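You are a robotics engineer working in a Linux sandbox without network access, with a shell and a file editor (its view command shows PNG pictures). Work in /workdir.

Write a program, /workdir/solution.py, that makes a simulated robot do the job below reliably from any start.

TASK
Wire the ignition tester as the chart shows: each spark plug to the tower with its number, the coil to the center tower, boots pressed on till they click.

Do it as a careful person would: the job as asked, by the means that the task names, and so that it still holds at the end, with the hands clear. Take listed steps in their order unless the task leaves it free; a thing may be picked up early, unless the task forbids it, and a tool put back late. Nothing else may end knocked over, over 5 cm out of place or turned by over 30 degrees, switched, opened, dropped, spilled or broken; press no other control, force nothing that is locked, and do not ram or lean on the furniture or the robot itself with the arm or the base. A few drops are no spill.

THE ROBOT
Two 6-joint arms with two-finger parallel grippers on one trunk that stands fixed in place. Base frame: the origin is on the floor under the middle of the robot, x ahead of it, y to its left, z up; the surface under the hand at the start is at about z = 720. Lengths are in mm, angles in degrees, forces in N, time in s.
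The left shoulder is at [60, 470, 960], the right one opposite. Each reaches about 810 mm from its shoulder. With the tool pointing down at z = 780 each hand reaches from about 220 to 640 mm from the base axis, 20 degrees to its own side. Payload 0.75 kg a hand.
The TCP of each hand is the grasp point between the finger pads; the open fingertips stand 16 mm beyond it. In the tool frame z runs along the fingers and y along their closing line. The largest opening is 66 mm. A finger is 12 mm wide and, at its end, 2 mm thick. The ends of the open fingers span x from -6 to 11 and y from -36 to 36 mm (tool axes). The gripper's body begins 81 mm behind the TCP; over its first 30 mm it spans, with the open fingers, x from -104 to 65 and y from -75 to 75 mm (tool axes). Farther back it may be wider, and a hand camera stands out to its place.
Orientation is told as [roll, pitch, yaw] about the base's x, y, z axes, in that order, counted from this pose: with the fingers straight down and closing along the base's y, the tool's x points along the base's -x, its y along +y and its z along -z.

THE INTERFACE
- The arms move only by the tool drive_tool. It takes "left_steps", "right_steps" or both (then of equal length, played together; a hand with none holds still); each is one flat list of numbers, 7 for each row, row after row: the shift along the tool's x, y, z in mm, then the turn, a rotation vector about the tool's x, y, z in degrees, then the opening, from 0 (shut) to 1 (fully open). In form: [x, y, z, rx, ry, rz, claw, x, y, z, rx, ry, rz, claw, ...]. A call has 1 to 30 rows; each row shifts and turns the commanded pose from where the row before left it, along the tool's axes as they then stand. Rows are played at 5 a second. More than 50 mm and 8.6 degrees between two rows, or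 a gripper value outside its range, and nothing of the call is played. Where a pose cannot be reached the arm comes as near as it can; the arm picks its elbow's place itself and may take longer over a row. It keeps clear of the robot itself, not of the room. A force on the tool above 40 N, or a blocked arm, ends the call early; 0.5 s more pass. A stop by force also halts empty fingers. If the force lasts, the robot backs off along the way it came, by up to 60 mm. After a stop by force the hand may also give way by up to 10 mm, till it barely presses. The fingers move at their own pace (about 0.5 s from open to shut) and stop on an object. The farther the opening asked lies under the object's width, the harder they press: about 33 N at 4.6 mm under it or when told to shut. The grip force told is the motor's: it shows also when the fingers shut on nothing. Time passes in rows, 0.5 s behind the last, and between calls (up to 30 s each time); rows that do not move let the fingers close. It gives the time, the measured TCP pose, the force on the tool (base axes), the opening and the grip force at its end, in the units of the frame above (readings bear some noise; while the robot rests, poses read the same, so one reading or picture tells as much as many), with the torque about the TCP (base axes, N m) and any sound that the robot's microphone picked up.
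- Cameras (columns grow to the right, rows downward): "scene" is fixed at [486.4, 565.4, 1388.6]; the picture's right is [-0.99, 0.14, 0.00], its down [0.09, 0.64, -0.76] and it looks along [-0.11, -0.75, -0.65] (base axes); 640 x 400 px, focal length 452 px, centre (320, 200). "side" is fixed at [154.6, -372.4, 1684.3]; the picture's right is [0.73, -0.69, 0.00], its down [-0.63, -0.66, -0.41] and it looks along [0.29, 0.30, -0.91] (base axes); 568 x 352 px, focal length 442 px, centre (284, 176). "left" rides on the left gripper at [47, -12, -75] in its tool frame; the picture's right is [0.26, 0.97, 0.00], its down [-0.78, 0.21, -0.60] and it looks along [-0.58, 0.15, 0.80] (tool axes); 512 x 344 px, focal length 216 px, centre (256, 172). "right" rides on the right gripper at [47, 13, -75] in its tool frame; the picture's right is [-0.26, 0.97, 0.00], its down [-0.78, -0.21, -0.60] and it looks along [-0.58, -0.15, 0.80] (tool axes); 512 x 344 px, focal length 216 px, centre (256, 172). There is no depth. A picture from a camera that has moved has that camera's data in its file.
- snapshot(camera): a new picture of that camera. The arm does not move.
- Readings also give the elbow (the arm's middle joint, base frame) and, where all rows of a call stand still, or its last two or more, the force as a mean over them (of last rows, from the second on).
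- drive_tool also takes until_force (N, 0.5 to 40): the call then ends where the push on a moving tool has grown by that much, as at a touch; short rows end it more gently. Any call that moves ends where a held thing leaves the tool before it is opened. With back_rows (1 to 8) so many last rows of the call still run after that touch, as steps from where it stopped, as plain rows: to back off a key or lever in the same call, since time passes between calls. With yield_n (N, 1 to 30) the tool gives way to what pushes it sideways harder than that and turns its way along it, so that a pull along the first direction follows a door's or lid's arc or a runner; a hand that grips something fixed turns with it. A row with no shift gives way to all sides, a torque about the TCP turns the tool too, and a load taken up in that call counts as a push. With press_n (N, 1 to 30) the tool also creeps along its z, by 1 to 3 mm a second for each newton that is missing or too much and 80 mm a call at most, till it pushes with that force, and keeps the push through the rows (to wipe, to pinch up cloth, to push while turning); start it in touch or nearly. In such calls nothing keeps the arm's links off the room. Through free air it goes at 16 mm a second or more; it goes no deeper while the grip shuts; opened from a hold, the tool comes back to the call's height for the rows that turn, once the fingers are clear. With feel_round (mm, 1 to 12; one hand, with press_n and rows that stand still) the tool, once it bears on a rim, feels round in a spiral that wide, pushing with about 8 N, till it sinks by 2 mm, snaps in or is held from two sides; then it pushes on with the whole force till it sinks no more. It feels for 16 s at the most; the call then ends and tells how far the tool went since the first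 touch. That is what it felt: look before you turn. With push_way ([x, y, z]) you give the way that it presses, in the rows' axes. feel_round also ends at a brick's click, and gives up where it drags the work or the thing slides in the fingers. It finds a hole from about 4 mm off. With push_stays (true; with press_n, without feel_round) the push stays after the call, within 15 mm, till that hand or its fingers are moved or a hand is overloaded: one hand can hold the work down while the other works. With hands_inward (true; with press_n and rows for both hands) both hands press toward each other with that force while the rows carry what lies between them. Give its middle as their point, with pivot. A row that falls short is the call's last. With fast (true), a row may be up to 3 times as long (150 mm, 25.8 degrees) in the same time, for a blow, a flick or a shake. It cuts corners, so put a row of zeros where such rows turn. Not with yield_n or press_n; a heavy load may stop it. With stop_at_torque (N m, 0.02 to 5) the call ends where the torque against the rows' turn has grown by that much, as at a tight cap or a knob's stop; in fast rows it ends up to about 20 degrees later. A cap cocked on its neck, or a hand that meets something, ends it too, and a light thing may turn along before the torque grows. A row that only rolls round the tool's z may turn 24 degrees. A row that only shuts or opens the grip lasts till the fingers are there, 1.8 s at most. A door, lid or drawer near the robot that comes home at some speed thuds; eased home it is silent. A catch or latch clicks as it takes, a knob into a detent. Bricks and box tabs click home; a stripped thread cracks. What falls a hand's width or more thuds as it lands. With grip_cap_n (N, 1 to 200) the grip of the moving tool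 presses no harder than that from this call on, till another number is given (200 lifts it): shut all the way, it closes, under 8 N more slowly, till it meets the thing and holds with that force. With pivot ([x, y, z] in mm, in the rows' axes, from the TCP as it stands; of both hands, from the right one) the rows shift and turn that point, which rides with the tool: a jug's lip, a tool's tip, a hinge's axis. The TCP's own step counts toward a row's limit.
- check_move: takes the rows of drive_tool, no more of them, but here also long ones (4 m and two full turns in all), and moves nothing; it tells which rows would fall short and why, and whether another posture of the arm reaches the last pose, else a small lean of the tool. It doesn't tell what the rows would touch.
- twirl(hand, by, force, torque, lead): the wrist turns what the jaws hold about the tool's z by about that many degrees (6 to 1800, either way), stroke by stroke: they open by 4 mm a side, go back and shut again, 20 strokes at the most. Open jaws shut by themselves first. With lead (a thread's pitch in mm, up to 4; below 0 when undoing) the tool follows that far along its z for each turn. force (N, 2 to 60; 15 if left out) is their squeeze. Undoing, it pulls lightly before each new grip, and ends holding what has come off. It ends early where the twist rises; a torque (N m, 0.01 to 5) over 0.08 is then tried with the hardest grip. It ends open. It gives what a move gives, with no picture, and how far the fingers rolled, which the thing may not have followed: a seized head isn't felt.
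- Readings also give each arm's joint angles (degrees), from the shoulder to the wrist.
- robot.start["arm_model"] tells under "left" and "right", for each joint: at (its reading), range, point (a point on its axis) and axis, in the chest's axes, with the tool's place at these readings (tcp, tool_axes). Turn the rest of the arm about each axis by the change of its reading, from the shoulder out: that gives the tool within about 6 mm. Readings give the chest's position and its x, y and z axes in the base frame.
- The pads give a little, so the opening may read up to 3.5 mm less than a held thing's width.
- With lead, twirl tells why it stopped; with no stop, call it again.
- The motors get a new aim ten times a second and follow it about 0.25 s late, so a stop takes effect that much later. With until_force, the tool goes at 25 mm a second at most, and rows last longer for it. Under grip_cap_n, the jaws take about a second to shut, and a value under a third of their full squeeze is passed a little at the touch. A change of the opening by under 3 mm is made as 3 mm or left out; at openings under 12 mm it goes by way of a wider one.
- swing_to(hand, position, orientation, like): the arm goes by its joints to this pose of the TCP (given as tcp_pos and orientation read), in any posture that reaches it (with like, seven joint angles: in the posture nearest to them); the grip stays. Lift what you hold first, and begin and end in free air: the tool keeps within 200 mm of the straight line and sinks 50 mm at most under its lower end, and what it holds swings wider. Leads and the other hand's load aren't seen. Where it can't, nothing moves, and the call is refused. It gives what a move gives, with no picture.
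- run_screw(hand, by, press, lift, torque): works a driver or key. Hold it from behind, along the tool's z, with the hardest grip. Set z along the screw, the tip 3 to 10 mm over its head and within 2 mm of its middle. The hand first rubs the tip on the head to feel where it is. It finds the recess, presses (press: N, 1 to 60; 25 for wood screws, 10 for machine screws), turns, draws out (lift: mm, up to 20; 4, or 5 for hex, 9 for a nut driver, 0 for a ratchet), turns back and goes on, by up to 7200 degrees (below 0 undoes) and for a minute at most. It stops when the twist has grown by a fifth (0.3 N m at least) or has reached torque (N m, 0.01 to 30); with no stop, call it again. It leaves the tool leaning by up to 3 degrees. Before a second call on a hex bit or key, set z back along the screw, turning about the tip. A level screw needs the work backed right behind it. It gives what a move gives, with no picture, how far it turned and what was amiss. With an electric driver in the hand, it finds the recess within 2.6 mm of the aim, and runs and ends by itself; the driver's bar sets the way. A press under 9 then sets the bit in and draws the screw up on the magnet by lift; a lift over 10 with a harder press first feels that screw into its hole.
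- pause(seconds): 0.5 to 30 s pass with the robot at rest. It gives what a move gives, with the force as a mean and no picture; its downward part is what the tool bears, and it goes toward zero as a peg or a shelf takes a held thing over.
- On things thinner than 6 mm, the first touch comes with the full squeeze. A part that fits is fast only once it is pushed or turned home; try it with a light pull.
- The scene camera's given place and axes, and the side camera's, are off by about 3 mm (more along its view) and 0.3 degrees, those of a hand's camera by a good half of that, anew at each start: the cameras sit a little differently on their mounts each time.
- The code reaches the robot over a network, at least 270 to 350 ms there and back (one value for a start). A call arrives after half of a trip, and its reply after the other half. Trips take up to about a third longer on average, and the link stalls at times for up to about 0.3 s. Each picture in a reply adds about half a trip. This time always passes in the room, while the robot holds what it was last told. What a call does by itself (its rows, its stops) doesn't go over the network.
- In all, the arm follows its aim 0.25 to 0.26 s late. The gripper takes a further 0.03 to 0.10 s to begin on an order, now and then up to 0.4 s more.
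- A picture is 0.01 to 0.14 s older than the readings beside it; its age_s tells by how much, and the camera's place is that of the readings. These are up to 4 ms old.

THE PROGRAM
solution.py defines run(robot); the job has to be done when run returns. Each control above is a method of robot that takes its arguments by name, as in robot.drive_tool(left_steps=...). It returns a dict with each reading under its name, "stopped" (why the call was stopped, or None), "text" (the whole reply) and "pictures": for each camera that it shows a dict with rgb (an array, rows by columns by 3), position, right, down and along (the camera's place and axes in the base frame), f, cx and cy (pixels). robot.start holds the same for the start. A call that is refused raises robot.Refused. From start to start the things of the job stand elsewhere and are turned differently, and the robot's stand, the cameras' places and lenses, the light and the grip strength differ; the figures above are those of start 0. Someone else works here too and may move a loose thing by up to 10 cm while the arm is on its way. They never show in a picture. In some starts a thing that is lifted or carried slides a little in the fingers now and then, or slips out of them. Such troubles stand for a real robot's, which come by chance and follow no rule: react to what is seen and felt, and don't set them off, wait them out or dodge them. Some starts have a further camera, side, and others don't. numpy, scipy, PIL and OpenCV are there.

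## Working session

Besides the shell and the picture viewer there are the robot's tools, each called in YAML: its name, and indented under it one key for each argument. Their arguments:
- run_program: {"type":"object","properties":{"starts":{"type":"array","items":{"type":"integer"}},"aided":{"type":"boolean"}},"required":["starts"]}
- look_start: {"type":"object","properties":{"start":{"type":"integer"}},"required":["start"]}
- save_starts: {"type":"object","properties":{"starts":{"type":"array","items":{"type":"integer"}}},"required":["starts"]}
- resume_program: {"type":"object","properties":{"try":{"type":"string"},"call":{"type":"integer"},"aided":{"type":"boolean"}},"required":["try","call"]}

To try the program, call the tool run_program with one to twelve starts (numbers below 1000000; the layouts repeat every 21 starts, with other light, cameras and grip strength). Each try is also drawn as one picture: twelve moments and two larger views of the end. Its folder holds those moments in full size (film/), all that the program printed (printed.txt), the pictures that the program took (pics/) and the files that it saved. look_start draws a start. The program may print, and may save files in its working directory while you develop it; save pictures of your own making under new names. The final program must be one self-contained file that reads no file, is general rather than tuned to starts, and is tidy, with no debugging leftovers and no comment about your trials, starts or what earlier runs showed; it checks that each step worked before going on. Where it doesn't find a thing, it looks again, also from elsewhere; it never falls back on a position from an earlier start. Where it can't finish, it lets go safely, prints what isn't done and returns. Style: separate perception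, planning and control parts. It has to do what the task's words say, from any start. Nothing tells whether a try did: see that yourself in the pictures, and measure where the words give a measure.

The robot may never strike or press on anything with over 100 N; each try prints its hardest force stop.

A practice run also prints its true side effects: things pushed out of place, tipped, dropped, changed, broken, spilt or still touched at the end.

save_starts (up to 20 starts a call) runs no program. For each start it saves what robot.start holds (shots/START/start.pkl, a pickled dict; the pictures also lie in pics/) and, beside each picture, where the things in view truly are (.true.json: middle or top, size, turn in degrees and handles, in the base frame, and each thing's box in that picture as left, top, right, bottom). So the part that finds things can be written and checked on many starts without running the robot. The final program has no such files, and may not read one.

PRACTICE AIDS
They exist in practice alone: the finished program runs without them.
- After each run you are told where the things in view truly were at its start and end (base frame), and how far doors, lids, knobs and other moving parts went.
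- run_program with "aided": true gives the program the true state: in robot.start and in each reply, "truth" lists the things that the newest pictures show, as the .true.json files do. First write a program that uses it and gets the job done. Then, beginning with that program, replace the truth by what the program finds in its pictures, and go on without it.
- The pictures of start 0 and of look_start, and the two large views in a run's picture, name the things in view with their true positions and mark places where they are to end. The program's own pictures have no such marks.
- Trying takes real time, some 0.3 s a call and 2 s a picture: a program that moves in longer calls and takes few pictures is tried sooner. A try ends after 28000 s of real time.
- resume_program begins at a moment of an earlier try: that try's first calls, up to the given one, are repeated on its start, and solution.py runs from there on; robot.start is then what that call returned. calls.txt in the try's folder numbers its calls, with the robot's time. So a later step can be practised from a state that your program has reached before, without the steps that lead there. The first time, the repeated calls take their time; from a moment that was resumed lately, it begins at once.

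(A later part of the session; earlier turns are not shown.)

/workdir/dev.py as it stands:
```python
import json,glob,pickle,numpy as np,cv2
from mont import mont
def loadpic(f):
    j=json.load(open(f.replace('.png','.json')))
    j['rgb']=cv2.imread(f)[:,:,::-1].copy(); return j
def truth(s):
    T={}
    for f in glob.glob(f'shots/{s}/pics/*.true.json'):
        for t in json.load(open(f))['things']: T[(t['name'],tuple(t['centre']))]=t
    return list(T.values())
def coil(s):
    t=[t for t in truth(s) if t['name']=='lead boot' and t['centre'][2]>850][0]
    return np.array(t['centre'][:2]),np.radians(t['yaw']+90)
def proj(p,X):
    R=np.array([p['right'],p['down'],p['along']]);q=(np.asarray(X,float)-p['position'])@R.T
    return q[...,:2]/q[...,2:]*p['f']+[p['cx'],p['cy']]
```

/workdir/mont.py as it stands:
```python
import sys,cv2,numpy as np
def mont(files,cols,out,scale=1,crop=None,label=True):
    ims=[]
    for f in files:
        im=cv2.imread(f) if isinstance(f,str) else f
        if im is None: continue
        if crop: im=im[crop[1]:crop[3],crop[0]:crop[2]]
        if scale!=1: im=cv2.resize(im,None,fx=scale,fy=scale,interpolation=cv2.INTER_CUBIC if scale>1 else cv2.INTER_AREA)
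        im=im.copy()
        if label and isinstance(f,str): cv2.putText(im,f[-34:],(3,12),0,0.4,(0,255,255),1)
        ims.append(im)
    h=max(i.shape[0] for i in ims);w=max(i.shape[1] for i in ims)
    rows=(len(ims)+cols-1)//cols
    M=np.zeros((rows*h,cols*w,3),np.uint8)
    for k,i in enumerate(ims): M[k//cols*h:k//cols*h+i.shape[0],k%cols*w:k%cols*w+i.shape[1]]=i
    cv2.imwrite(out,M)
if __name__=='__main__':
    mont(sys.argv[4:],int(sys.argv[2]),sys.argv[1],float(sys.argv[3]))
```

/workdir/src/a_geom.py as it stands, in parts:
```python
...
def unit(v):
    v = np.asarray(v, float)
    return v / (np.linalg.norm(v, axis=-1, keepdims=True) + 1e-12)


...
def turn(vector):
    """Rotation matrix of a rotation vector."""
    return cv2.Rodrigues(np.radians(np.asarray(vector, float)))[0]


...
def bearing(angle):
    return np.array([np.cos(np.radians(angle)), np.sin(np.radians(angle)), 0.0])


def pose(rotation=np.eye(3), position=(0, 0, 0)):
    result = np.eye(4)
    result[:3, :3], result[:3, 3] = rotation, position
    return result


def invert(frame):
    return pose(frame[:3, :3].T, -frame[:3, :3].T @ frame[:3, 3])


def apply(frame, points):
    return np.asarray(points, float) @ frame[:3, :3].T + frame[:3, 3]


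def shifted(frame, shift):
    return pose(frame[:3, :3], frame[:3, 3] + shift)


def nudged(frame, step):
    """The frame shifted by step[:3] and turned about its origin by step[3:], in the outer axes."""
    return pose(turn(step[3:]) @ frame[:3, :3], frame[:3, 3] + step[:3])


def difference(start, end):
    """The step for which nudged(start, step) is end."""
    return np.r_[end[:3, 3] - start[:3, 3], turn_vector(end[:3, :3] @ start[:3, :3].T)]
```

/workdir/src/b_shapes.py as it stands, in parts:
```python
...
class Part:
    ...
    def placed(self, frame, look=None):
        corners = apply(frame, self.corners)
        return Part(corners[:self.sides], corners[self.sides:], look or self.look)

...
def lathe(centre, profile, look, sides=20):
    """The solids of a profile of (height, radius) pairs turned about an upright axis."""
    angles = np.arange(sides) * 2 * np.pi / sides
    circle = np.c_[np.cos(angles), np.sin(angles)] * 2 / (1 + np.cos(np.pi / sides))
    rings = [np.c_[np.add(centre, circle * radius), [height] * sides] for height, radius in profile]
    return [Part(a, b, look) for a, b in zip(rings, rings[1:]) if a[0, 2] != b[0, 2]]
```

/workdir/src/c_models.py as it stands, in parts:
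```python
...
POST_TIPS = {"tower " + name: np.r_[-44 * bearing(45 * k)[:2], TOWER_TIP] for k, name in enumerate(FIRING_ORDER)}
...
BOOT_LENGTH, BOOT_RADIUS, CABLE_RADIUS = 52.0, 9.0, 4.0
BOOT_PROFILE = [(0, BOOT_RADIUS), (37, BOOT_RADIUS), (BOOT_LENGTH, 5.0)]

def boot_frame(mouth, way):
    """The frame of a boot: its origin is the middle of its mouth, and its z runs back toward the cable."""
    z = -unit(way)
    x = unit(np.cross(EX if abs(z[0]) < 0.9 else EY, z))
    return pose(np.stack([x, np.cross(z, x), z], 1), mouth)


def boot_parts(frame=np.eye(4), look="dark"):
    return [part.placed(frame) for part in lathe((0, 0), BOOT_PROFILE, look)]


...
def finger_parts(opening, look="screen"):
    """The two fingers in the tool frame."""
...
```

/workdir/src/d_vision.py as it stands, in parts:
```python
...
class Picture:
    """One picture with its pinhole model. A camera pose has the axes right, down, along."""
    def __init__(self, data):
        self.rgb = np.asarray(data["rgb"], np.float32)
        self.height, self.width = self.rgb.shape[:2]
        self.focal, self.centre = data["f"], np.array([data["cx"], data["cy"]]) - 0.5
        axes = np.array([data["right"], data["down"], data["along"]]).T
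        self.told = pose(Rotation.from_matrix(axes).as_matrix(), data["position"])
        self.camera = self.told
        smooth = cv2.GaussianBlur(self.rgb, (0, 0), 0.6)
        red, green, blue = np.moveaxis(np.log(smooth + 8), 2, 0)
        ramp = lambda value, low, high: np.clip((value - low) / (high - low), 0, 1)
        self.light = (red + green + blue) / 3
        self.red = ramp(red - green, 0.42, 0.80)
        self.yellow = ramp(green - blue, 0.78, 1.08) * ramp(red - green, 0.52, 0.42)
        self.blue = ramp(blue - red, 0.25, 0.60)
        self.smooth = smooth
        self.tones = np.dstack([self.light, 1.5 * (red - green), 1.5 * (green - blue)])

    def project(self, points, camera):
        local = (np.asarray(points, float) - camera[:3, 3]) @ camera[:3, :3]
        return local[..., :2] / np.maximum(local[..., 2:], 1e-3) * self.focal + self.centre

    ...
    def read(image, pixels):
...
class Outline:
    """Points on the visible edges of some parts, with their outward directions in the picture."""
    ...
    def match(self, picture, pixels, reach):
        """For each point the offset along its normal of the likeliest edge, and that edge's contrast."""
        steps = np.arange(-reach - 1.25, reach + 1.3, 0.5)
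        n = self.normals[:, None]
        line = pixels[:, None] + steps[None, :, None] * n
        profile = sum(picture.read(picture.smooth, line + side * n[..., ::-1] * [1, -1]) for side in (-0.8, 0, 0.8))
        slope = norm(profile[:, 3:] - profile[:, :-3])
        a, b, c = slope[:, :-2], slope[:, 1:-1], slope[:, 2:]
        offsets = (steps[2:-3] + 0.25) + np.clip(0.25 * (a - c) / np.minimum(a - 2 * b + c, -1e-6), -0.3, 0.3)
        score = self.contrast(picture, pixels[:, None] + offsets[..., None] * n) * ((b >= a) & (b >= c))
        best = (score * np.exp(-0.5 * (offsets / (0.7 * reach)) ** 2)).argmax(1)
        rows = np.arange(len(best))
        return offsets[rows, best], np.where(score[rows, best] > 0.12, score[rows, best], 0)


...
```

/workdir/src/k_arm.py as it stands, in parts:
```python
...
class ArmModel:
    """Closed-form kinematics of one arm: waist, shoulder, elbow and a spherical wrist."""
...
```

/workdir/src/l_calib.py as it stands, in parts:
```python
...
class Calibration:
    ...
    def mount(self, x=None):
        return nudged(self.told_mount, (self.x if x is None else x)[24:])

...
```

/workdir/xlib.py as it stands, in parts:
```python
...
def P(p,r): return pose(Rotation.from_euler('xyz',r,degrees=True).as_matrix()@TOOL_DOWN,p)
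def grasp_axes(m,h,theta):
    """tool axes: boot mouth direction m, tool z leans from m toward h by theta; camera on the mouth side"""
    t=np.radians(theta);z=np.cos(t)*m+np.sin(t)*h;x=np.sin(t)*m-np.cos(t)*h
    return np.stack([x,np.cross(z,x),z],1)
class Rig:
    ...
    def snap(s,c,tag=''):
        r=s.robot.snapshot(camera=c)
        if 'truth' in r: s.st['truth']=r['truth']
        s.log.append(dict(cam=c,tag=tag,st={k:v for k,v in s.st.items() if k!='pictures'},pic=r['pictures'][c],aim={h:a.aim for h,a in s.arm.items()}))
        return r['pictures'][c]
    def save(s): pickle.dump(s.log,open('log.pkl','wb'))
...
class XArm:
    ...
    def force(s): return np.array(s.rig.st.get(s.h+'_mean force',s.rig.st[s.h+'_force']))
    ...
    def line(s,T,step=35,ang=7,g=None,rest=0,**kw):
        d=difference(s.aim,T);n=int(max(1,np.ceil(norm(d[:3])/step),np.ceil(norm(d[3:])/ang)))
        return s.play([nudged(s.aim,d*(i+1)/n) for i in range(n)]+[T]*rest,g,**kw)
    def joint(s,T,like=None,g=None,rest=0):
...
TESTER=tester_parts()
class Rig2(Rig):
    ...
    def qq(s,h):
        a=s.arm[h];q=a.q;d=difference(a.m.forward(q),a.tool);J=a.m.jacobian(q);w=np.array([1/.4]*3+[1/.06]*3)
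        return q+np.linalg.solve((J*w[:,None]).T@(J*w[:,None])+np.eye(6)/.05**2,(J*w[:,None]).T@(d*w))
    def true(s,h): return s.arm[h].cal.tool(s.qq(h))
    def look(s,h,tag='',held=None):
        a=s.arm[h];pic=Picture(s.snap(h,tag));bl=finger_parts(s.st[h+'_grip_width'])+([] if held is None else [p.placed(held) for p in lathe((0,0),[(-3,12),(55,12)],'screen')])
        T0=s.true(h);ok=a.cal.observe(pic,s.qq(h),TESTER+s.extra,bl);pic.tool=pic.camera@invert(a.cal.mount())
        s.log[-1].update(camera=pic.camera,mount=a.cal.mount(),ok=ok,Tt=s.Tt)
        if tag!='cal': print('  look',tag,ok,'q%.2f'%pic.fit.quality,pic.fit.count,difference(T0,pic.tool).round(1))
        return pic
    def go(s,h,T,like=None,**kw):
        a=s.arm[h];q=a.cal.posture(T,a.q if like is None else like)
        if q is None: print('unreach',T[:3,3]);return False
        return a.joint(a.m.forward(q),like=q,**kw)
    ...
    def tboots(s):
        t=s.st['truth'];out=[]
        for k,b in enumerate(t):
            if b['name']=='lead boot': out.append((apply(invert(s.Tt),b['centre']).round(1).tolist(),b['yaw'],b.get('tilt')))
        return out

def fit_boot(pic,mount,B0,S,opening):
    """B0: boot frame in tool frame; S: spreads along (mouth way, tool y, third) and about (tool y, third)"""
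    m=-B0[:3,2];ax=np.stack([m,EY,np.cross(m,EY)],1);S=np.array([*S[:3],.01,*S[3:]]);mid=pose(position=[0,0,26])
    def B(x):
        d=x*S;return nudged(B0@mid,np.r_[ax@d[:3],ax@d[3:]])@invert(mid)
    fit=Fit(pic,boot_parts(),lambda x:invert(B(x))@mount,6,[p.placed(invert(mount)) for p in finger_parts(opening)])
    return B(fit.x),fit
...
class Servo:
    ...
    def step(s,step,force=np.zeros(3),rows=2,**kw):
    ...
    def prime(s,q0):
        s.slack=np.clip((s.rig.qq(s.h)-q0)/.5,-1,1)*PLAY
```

```bash
cd /workdir && export OMP_NUM_THREADS=1 OPENBLAS_NUM_THREADS=1
cat > t7.py <<'EOF'
from xlib import *
from mont import mont
ims=[]
def draw(pic,o,cam,s=4,crop=(170,0,380,130)):
    im=cv2.resize((255*(pic.rgb/255)**.8).astype(np.uint8)[:,:,::-1],None,fx=s,fy=s,interpolation=cv2.INTER_CUBIC)
    for p in pic.project(o.points,cam): cv2.circle(im,tuple(((p+.5)*s).astype(int)),1,(0,255,0),-1)
    return im[crop[1]*s:crop[3]*s,crop[0]*s:crop[2]*s]
th=np.radians(52);m=np.array([np.sin(th),0,np.cos(th)]);h=np.array([-np.cos(th),0,np.sin(th)])
for r in('009_start3','009_start24','009_start45'):
  log=pickle.load(open(f'runs/{r}/log.pkl','rb'))
  for e in log:
    if e['cam']!='right' or 'camera' not in e or e['tag'] not in('stand','hover'): continue
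    pic=Picture(e['pic']);mount=e['mount'];tool=e['camera']@invert(mount)
    held,f=fit_boot(pic,mount,boot_frame(m*32+h*7,m),[3,1,3,4,1],16)
    bl=[p.placed(invert(mount)) for p in finger_parts(16)+[p.placed(held) for p in lathe((0,0),[(-1,10),(55,10)],'screen')]]
    S=np.array([4,4,4,.3,.3,.3])
    out=[]
    for name,parts in(('all',TESTER),('plugs',[p for p in TESTER if p.look in('steel','china')])):
        fit=Fit(pic,parts,lambda x:nudged(tool,x*S)@mount,6,bl+[p.placed(invert(e['camera']),'screen') for p in TESTER if p not in parts and p.look=='red'])
        sd=np.sqrt(np.diag(np.linalg.inv(fit.information+np.eye(6))))*S
        out.append(f"{name} {(fit.x*S).round(1)[:3]} sd {sd.round(1)[:3]} n {fit.count}")
        if name=='all': ims.append(draw(pic,fit.outline,e['camera']))
    print(r,e['tag'],'f %.1f'%pic.focal,'mouth',(apply(tool,held[:3,3])-POST_TIPS['plug 4']).round(1),*out)
mont(ims,2,'v/m.png')
EOF
python t7.py
```

```text
009_start3 stand f 215.7 mouth [-45.5   4.2  13.6] all [ 0.1  0.2 -0.2] sd [0.6 0.5 0.5] n 126 plugs [-0.7 -0.1 -0.2] sd [0.8 0.5 0.6] n 58
009_start3 hover f 215.7 mouth [-0.5  1.5 12.7] all [-0.6  0.1  0.2] sd [1.  0.4 0.7] n 55 plugs [ 0.1 -0.2 -0.1] sd [1.2 0.5 0.7] n 31
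009_start24 stand f 215.7 mouth [-47.2   1.8  16.3] all [-0.1 -0.1 -0. ] sd [0.6 0.4 0.5] n 129 plugs [-0.3 -0.2 -0. ] sd [0.8 0.5 0.6] n 83
009_start24 hover f 215.7 mouth [-2.6  0.5 13.1] all [ 0.   0.1 -0. ] sd [0.8 0.4 0.6] n 65 plugs [-0.3  0.2  0.1] sd [0.9 0.4 0.6] n 37
009_start45 stand f 215.7 mouth [-47.8   4.2  12.1] all [ 0.1  0.2 -0.2] sd [0.5 0.5 0.5] n 153 plugs [-0.3 -0.1 -0.2] sd [0.7 0.5 0.6] n 73
009_start45 hover f 215.7 mouth [-2.6  0.6 13.7] all [-0.3  0.3  0.1] sd [0.8 0.3 0.6] n 79 plugs [-0.4  0.2  0. ] sd [0.8 0.4 0.6] n 49
```

View /workdir/v/m.png

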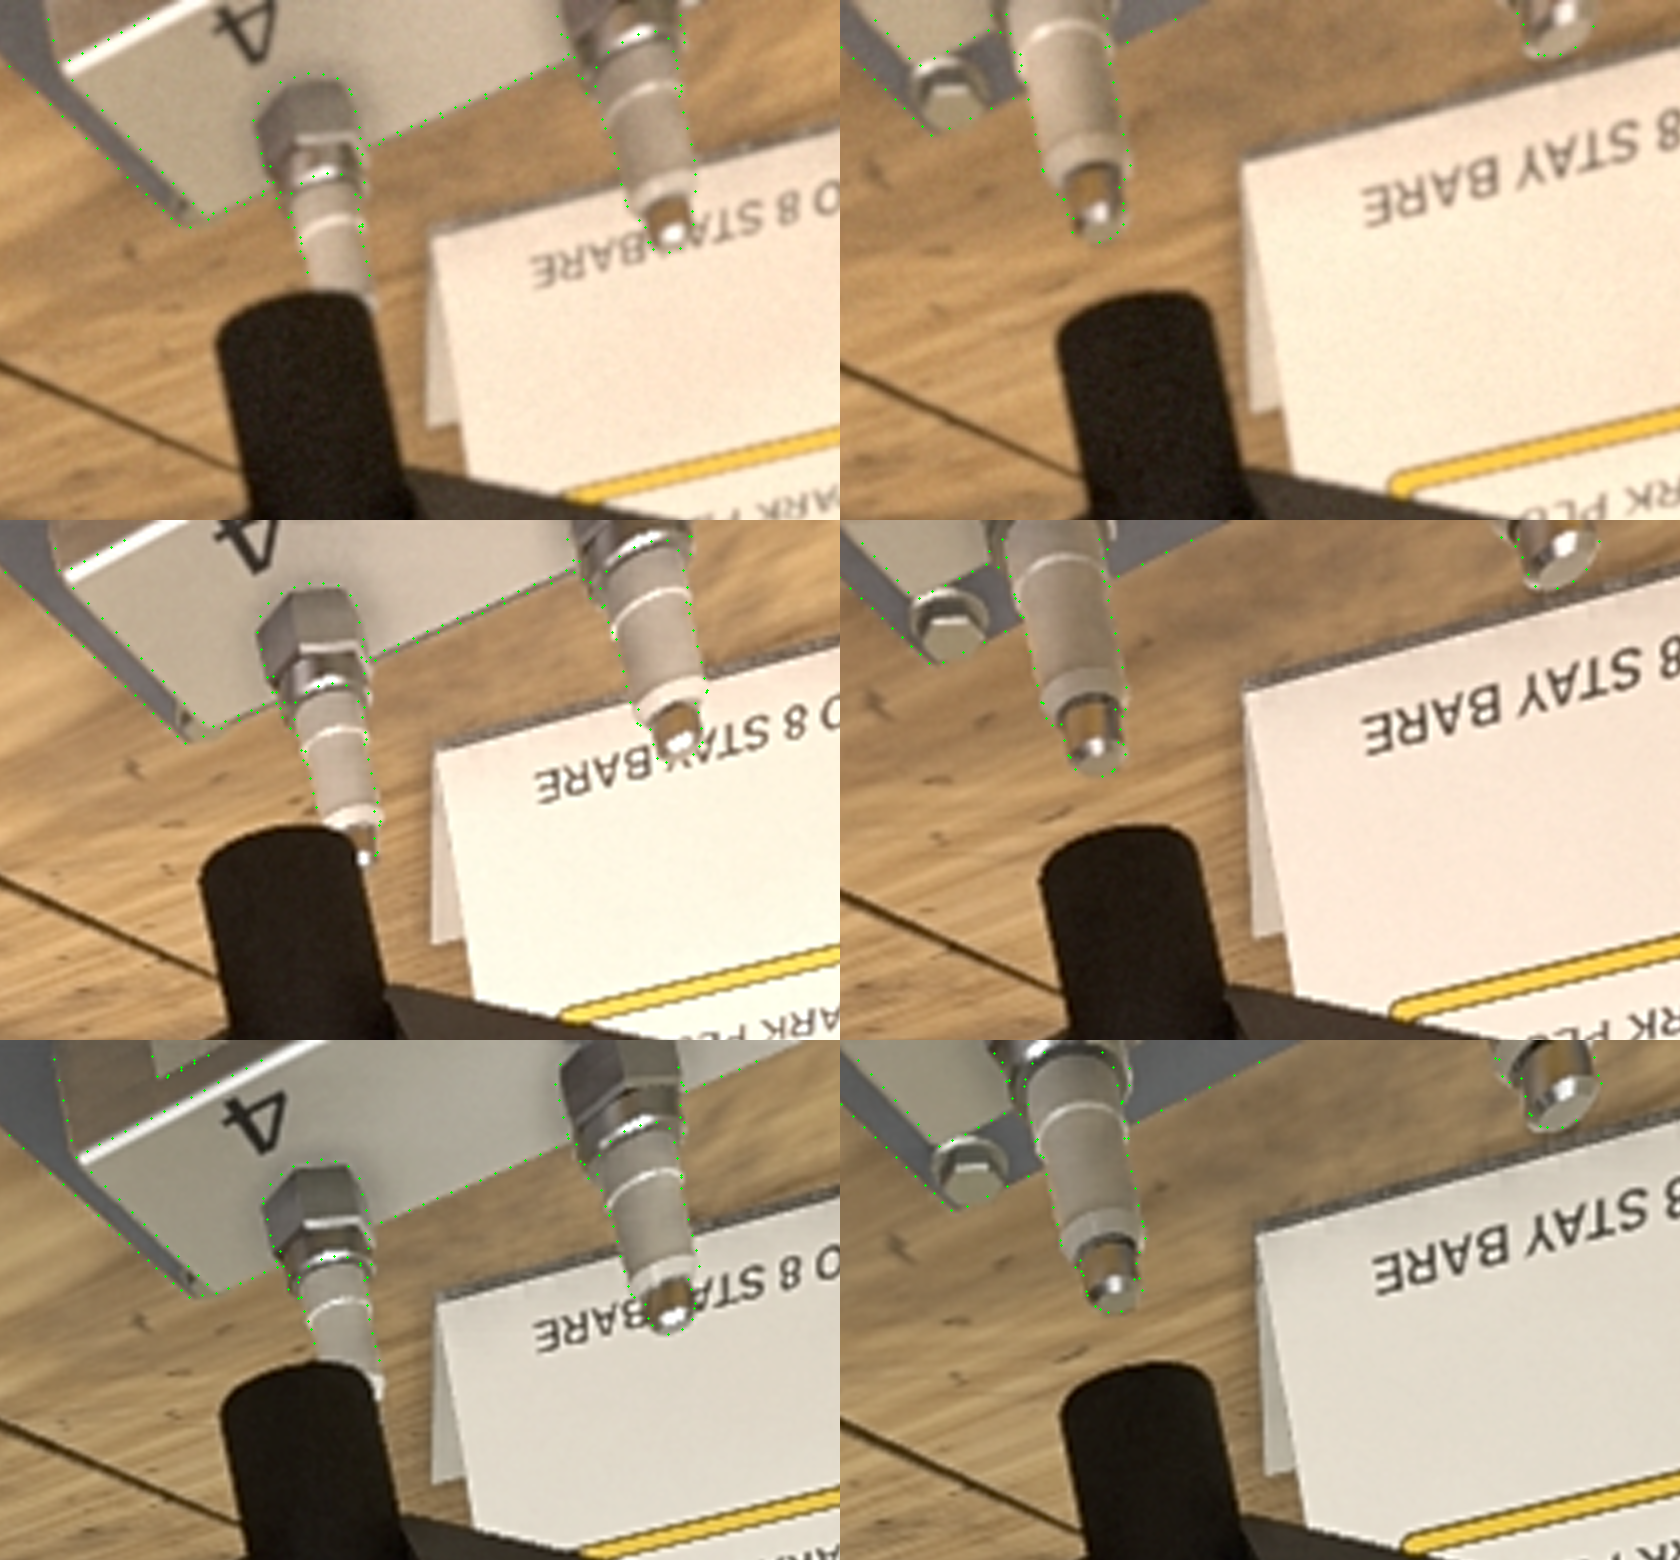

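```bash
cd /workdir && export OMP_NUM_THREADS=1 OPENBLAS_NUM_THREADS=1 && cat > t8.py <<'EOF'
from xlib import *
from mont import mont
ims=[]
def draw(pic,o,cam,s=5,crop=(200,20,330,215)):
    im=cv2.resize((255*(pic.rgb/255)**.6).astype(np.uint8)[:,:,::-1],None,fx=s,fy=s,interpolation=cv2.INTER_CUBIC)
    for p in pic.project(o.points,cam): cv2.circle(im,tuple(((p+.5)*s).astype(int)),1,(0,255,0),-1)
    return im[crop[1]*s:crop[3]*s,crop[0]*s:crop[2]*s]
th=np.radians(52);m=np.array([np.sin(th),0,np.cos(th)]);h=np.array([-np.cos(th),0,np.sin(th)])
for r in('009_start3','009_start24','009_start45'):
  log=pickle.load(open(f'runs/{r}/log.pkl','rb'));arm=ArmModel(pickle.load(open('shots/3/start.pkl','rb')),'right')
  for e in log:
    if e['cam']!='right': continue
    T=P(e['st']['right_tcp_pos'],e['st']['right_orientation'])
    if e['tag']=='hover': mount=e['mount'];corr=e['camera']@invert(mount)@invert(T)
    if e['tag']!='seated': continue
    pic=Picture(e['pic']);tool=corr@T
    held,f=fit_boot(pic,mount,boot_frame(m*32+h*7,m),[3,1,3,4,1],16)
    bl=[p.placed(invert(mount)) for p in finger_parts(16)+[p.placed(held) for p in lathe((0,0),[(-1,10),(55,10)],'screen')]]
    S=np.array([4,4,4,.3,.3,.3])
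    fit=Fit(pic,TESTER,lambda x:nudged(tool,x*S)@mount,6,bl);tool2=fit.camera@invert(mount)
    B=tool2@held;print(r,(fit.x*S).round(1),'mouth',(B[:3,3]-POST_TIPS['plug 4']).round(1),'axis',B[:3,2].round(3))
    zt=[b['centre'][2]-720-26 for b in e['st']['truth'] if b['name']=='lead boot' and 790<b['centre'][2]<830][0]
    Bt=boot_frame(np.r_[POST_TIPS['plug 4'][:2],zt],-EZ)
    o=Outline(boot_parts(Bt),[p.placed(tool2) for p in finger_parts(16)],pic,fit.camera)
    off,sc=o.match(pic,pic.project(o.points,fit.camera),4);L=apply(invert(Bt),o.points);z=L[:,2];side=o.points[:,1]>Bt[1,3]
    for n,k in(('mouth',z<.1),('left',(z>1)&(z<37)&~side),('right',(z>1)&(z<37)&side),('taperL',(z>37)&(z<51)&~side),('taperR',(z>37)&(z<51)&side),('tail',z>51.9)):
        if (k&(sc>.2)).any(): print('   ',n,np.median(off[k&(sc>.2)]).round(2),end='')
    print();ims.append(draw(pic,o,fit.camera))
mont(ims,3,'v/m.png')
EOF
python t8.py; grep -o '"name": "lead boot"[^}]*}' shots/3/pics/000_scene.true.json | head -2; python -c "
import json;print([t for t in json.load(open('/workdir/shots/3/pics/000_scene.true.json'))['things'] if 'boot' in t['name']][-2:])"
```

```text
009_start3 [-0.7 -0.2  0.6  0.2 -0.  -0.1] mouth [  4.1  -1.  -23.1] axis [-0.04  0.02  1.  ]
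    mouth -3.79    left -1.76    right -0.09    taperL -1.87    taperR 1.84    tail 1.06
009_start24 [-1.  -0.2  0.8  0.1 -0.  -0. ] mouth [  2.5  -0.7 -17.7] axis [-0.    0.01  1.  ]
    mouth -3.44    left -1.03    right -0.13    taperL -1.72    tail 1.32
009_start45 [-1.1  0.2  0.1  0.1 -0.  -0. ] mouth [  1.5  -0.3 -17.1] axis [0.01 0.02 1.  ]
    mouth -3.67    left -0.97    right -0.06    taperL -1.77    taperR 2.37    tail 1.93
"name": "lead boot", "centre": [321.0, 168.0, 729.0], "size": [18.0, 18.0, 52.0], "yaw": 1.0, "tilt": 90, "foot_top_z": [716.0, 741.0], "box": [379, 308, 392, 339]}
"name": "lead boot", "centre": [325.0, -280.0, 729.0], "size": [18.0, 18.0, 52.0], "yaw": 1.0, "tilt": 90, "foot_top_z": [716.0, 741.0], "box": [356, 144, 364, 162]}
[{'name': 'lead boot', 'centre': [515.0, 133.0, 865.0], 'size': [18.0, 18.0, 52.0], 'yaw': -89.0, 'tilt': 0, 'foot_top_z': [839.0, 891.0], 'box': [262, 251, 275, 277]}, {'name': 'lead boot', 'centre': [399.0, 226.0, 729.0], 'size': [18.0, 18.0, 52.0], 'yaw': -90.0, 'tilt': 92, 'foot_top_z': [716.0, 742.0], 'box': [326, 349, 358, 362]}]
```

View /workdir/v/m.png

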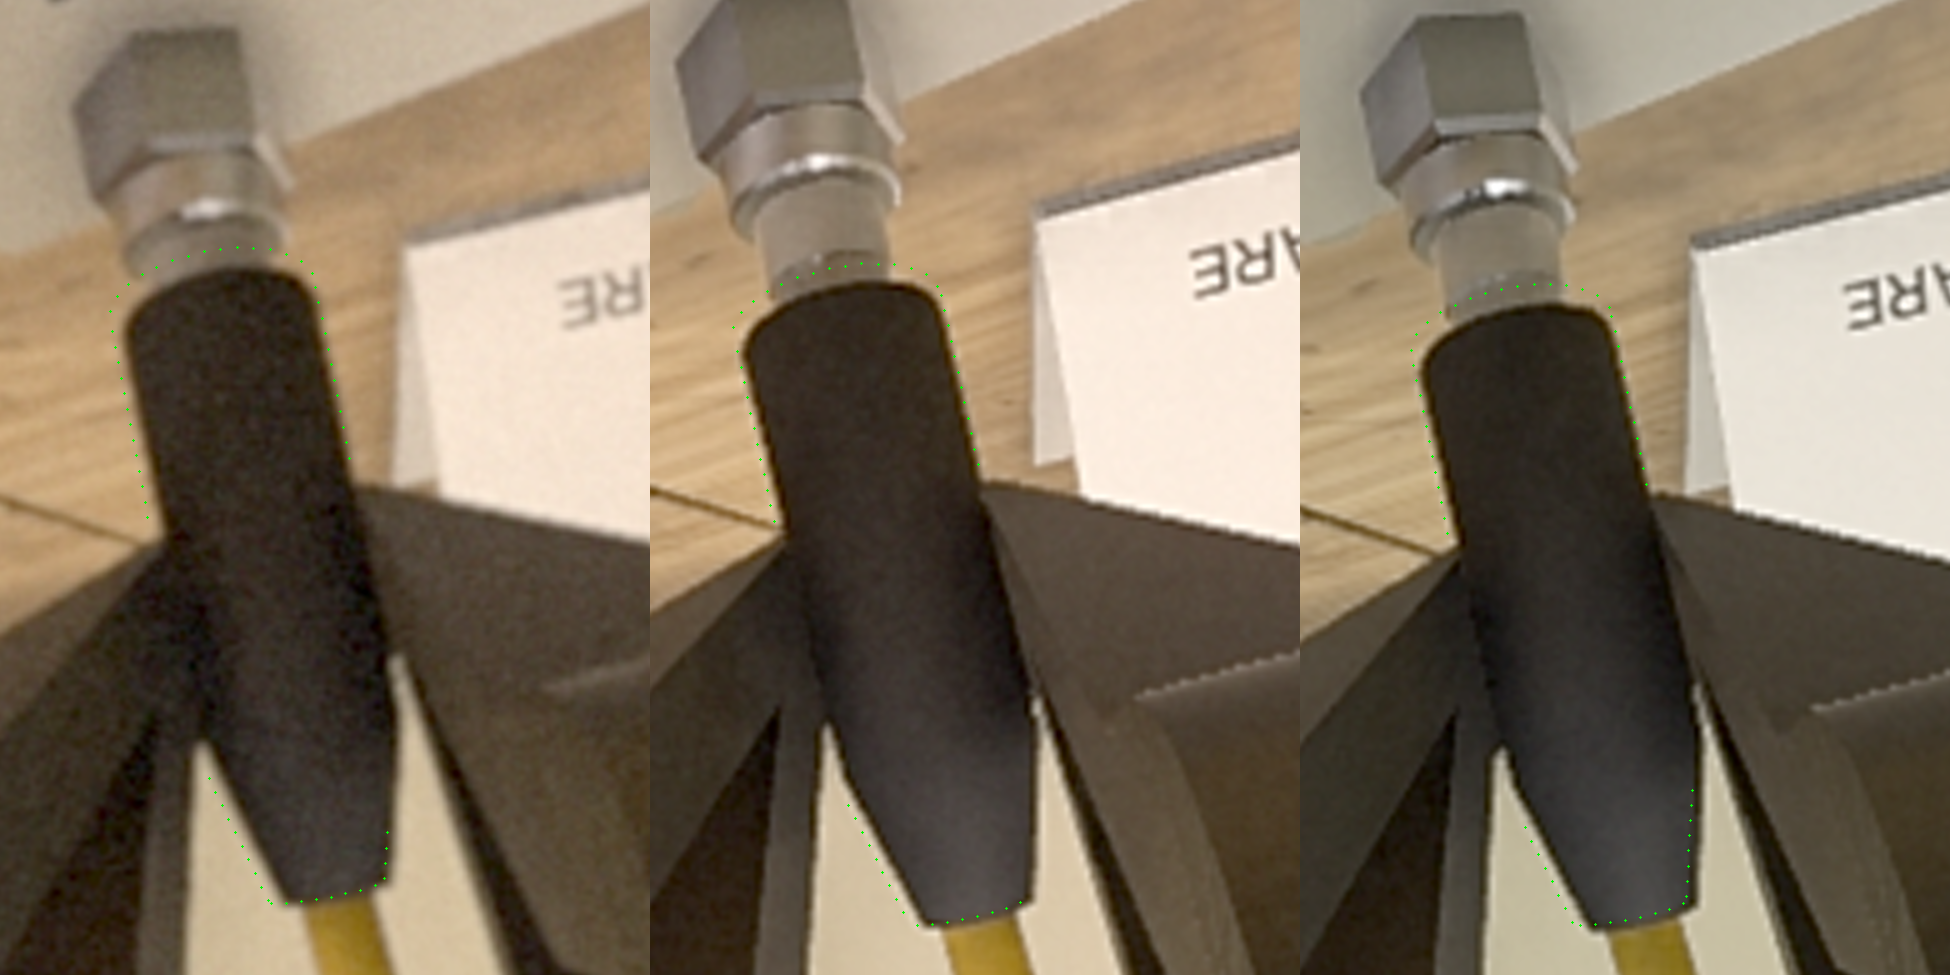

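```bash
cd /workdir && export OMP_NUM_THREADS=1 OPENBLAS_NUM_THREADS=1 && for g in 1.6 2.2 3; do echo gamma $g; sed "s/pic=Picture(e\['pic'\]);tool=corr@T/pic=Picture(e['pic']);tool=corr@T;pic.smooth=cv2.GaussianBlur(255*(pic.rgb\/255)**$g,(0,0),.6)/" t8.py > t9.py; python t9.py; done
```

```text
gamma 1.6
009_start3 [-0.8 -0.2  0.6  0.2 -0.  -0.1] mouth [  2.2  -0.5 -22.3] axis [-0.02  0.02  1.  ]
    mouth -3.62    left -1.39    right 0.23    taperL -1.3    taperR 2.05    tail 1.58
009_start24 [-1.  -0.2  0.8  0.1 -0.  -0. ] mouth [  1.5  -0.4 -17.3] axis [0.01 0.01 1.  ]
    mouth -3.4    left -0.85    right 0.04    taperL -1.58    tail 1.49
009_start45 [-1.1  0.2  0.1  0.1 -0.  -0. ] mouth [  1.3  -0.3 -17. ] axis [0.01 0.02 1.  ]
    mouth -3.53    left -0.8    right 0.03    taperL -1.55    taperR 2.44    tail 2.06
gamma 2.2
009_start3 [-0.8 -0.2  0.7  0.2 -0.1 -0.1] mouth [  1.7  -0.3 -22.2] axis [-0.02  0.01  1.  ]
    mouth -3.45    left -1.13    right 0.44    taperL -0.98    taperR 2.23    tail 1.74
009_start24 [-1.  -0.2  0.8  0.1 -0.  -0.1] mouth [  1.3  -0.3 -17.3] axis [0.01 0.01 1.  ]
    mouth -3.3    left -0.71    right 0.08    taperL -1.41    tail 1.54
009_start45 [-1.2  0.2  0.1  0.1 -0.  -0. ] mouth [  1.1  -0.3 -17. ] axis [0.01 0.01 1.  ]
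    mouth -3.45    left -0.7    right 0.11    taperL -1.46    taperR 2.51    tail 2.2
gamma 3
009_start3 [-0.9 -0.2  0.7  0.2 -0.1 -0.1] mouth [  1.2  -0.2 -22.1] axis [-0.02  0.01  1.  ]
    mouth -3.27    left -0.85    right 0.62    taperL -0.6    taperR 2.45    tail 2.08
009_start24 [-0.8 -0.2  0.8  0.1 -0.  -0. ] mouth [  1.2  -0.2 -17.3] axis [0.01 0.01 1.  ]
    mouth -3.31    left -0.82    right 0.33    taperL -1.59    tail 1.49
009_start45 [-1.2  0.2  0.1  0.1 -0.1 -0.1] mouth [  0.9  -0.2 -17. ] axis [0.01 0.01 1.  ]
    mouth -3.32    left -0.58    right 0.13    taperL -1.35    taperR 2.53    tail 2.23
```

```bash
cd /workdir && export OMP_NUM_THREADS=1 OPENBLAS_NUM_THREADS=1
cat > t10.py <<'EOF'
from xlib import *
from dev import *
ims=[]
for s in range(20):
    p=loadpic(f'shots/{s}/pics/000_side.png');c,yaw=coil(s);Tt=pose(turn(EZ*np.degrees(yaw)),[*c,720])@pose(position=[0,-150,0])
    ys,xs=np.meshgrid(np.arange(420,-560,-2.),np.arange(250,-290,-2.))
    u=proj(p,apply(Tt,np.dstack([xs,ys,0*xs+4]))).astype(np.float32)-.5
    im=cv2.remap(p['rgb'][:,:,::-1],u[...,0],u[...,1],cv2.INTER_CUBIC);cv2.putText(im,f'{s} cap {Tt[0,3]:.0f},{Tt[1,3]:.0f}',(3,14),0,.5,(0,255,255),1);ims.append(im)
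mont(ims,4,'v/m.png')
EOF
python t10.py
```

```text
(no output)
```

View /workdir/v/m.png

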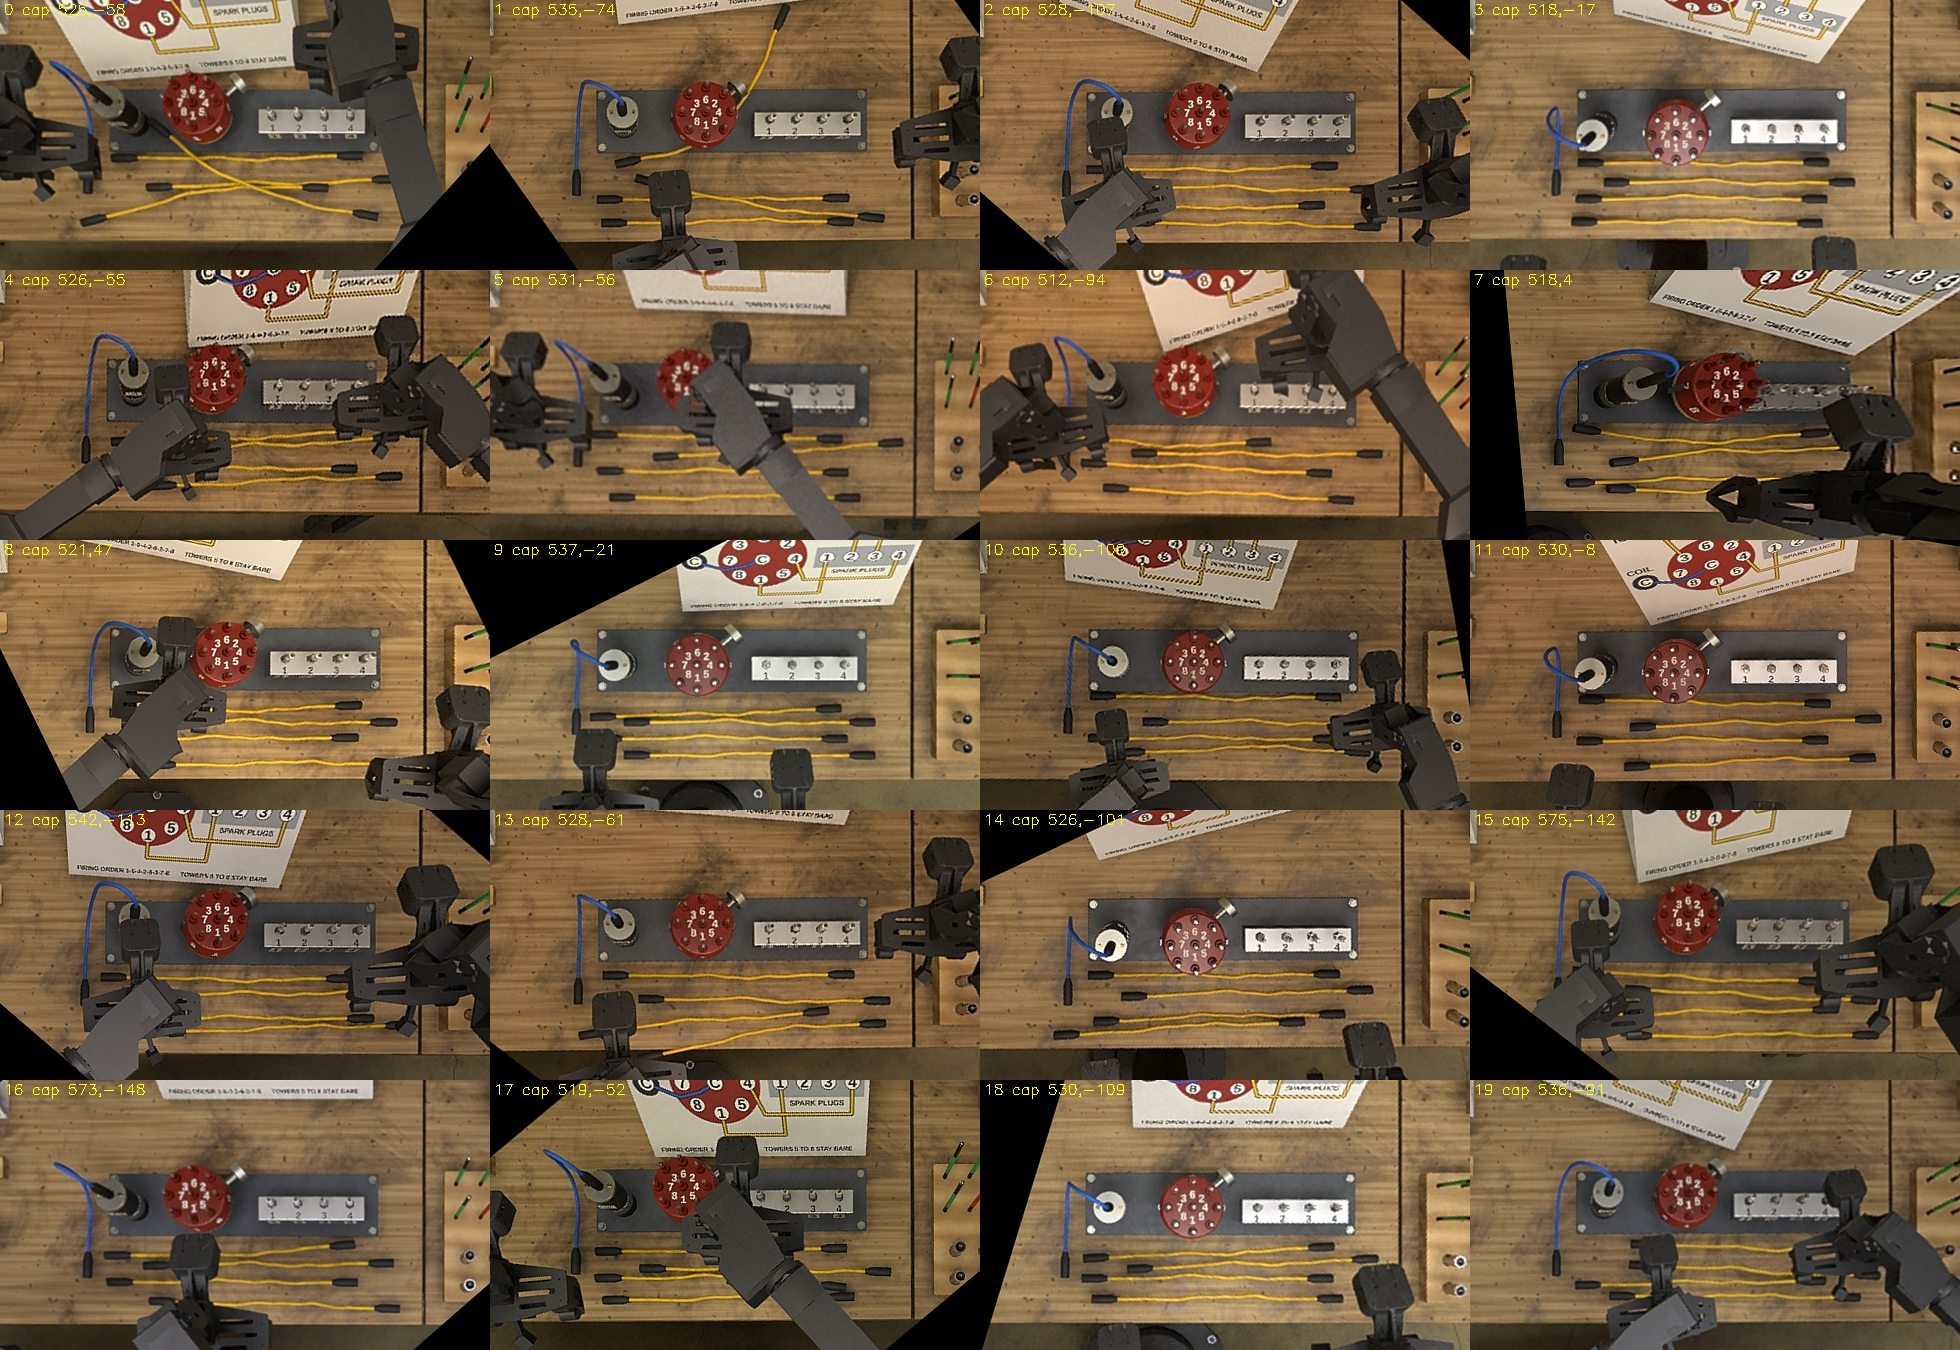

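```bash
cd /workdir && export OMP_NUM_THREADS=1 OPENBLAS_NUM_THREADS=1 && python - <<'EOF'
s=open('src/d_vision.py').read()
s=s.replace("        self.smooth = smooth\n","        self.linear = cv2.GaussianBlur((self.rgb / 255) ** 2.2, (0, 0), 0.6)\n").replace("picture.read(picture.smooth,","picture.read(picture.linear,").replace("np.minimum(a - 2 * b + c, -1e-6)","np.minimum(a - 2 * b + c, -1e-9)")
open('src/d_vision.py','w').write(s)
s=open('src/c_models.py').read()
s=s.replace("BOOT_PROFILE = [(0, BOOT_RADIUS), (37, BOOT_RADIUS), (BOOT_LENGTH, 5.0)]","BOOT_PROFILE = [(0.5, 8.87), (37, 8.87), (BOOT_LENGTH, 5.0)]")
open('src/c_models.py','w').write(s)
EOF
cat > solution.py <<'EOF'
import sys; sys.path.insert(0,'/workdir')
from xlib import *
TH=52
def run(robot):
    rig=Rig2(robot);R,L=rig.arm['right'],rig.arm['left'];Tt=rig.Tt
    try: main(rig,R,L,Tt)
    finally: rig.save()
def V(p,r): return P(p,r)
def survey(rig,tag):
    for h,T in (('right',V([-150,-250,300],[0,0,0])),('right',V([-150,-50,300],[0,0,20])),('right',V([-220,-60,280],[0,-30,20])),('right',V([-220,-280,280],[0,-30,0])),('right',V([-90,-330,330],[0,-10,90])),('right',V([-70,-200,350],[0,0,150])),('right',V([-200,-400,330],[0,0,30]))):
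        if rig.go(h,T,rest=1,g=1): rig.look(h,'cal');rig.log[-1]['tag']=tag
    for h,T in (('left',V([-150,230,300],[0,0,0])),('left',V([-100,260,300],[0,-10,-90])),('left',V([-230,280,300],[0,-25,-30]))):
        if rig.go(h,T,rest=1): rig.look(h,'cal');rig.log[-1]['tag']=tag
    rig.snap('scene',tag);rig.snap('side',tag)
def main(rig,R,L,Tt):
    S=int(os.getcwd().split('start')[-1])
    L.joint(P([300,350,1000],[0,0,0]));sv=Servo(rig,'right')
    survey(rig,'s0')
    if S==3:
        rig.go('left',V([-140,170,300],[0,-65,-90]),rest=1)
        for yaw in (0,45,90,135):
            rig.go('right',V([-140,-30,270],[0,0,yaw]),rest=1,g=.5);rig.snap('left','grip');rig.log[-1].update(camera=rig.true('left')@L.cal.mount(),tool=rig.true('right'))
        rig.go('left',V([-230,280,300],[0,-25,-30]))
    bs=[b for b in rig.tboots() if b[0][2]<12 and b[0][1]<-150 and b[0][0]<-100];b=min(bs,key=lambda b:b[0][1])
    c=np.array(b[0]);m=invert(Tt)[:3,:3]@bearing(b[1]-90);m*=-np.sign(m[1])
    G=pose(grasp_axes(m,-EZ,TH),c+m*26-m*32+[0,0,7.5])
    rig.go('right',shifted(G,[0,0,140]),g=.55);q0=rig.qq('right')
    rig.go('right',shifted(G,[0,0,30]),rest=1);sv.prime(q0);pic=rig.look('right','cal')
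    B,fit=fit_boot(pic,R.cal.mount(),invert(rig.true('right'))@boot_frame(c+m*26,m),[4,4,3,1,3],36);B=rig.true('right')@B
    c=apply(B,[0,0,26]);m=unit(-B[:3,2]*[1,1,0])
    G=pose(grasp_axes(m,-EZ,TH),c+m*26-m*32+[0,0,7.5])
    for z in (14,5,0,0): sv.step(difference(rig.true('right'),shifted(G,[0,0,z])))
    R.line(R.aim,g=0,rest=3)
    held=invert(G)@boot_frame(c+m*26,m)
    rig.go('right',shifted(G,[0,0,90]))
    name={3:'plug 1',9:'plug 3',0:'plug 2',14:'tower 3',18:'plug 2',7:'tower 2'}[S%21];tip=POST_TIPS[name]
    def at(z,back=0):
        m=-held[:3,2];h=unit(np.cross(m,EY));hb=bearing(-10)
        Rt=np.stack([-EZ,np.cross(hb,-EZ),hb],1)@np.stack([m,np.cross(h,m),h],1).T
        return pose(Rt,tip+[-back,0,z]-Rt@held[:3,3])
    rig.go('right',at(25,100));rig.go('right',at(20,50),rest=1);pic=rig.look('right','cal',held);rig.log[-1]['tag']='stand'
    held,fit=fit_boot(pic,R.cal.mount(),held,[3,1,3,4,1],16)
    rig.go('right',at(25),rest=1);q0=rig.qq('right');rig.go('right',at(12),rest=1);sv.prime(q0);pic=rig.look('right','hover',held)
    rig.tag='press'
    def state():
        T=rig.true('right');mouth=apply(T,held[:3,3])-tip
        return mouth[2],difference(T,at(mouth[2]))
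    for z in (7,4,2):
        sv.step(difference(rig.true('right'),at(z)));z,e=state()
    push=0;prog=2.5;tr=[]
    for k in range(25):
        dF=0 if prog>1.2 else 3
        push+=dF
        sv.step(e*(.7 if z>-1 else 0)*np.array([1,1,0,1,1,1])+[0,0,-min(2.5,max(prog,.5)*1.2),0,0,0],-EZ*dF);z0=z;z,e=state();prog=z0-z
        tr.append('%.1f/%.0f'%(z,R.force[2]))
        if 'snap' in rig.st['text'] or rig.st['stopped'] or push>30: break
    print(name,*tr,e.round(1),R.force)
    rig.snap('right','seated')
    sv.step(np.zeros(6),EZ*push)
    R.line(R.aim,g=.45,rest=2);R.line(shifted(R.aim,R.aim[:3,:3]@[0,0,-50]+[0,0,10]));rig.look('right','cal');rig.log[-1]['tag']='after'
    R.line(shifted(R.aim,[-120,0,40]))
    survey(rig,'s1')
    print([b for b in rig.tboots() if b[0][2]>12])
EOF
```

```text
(no output)
```

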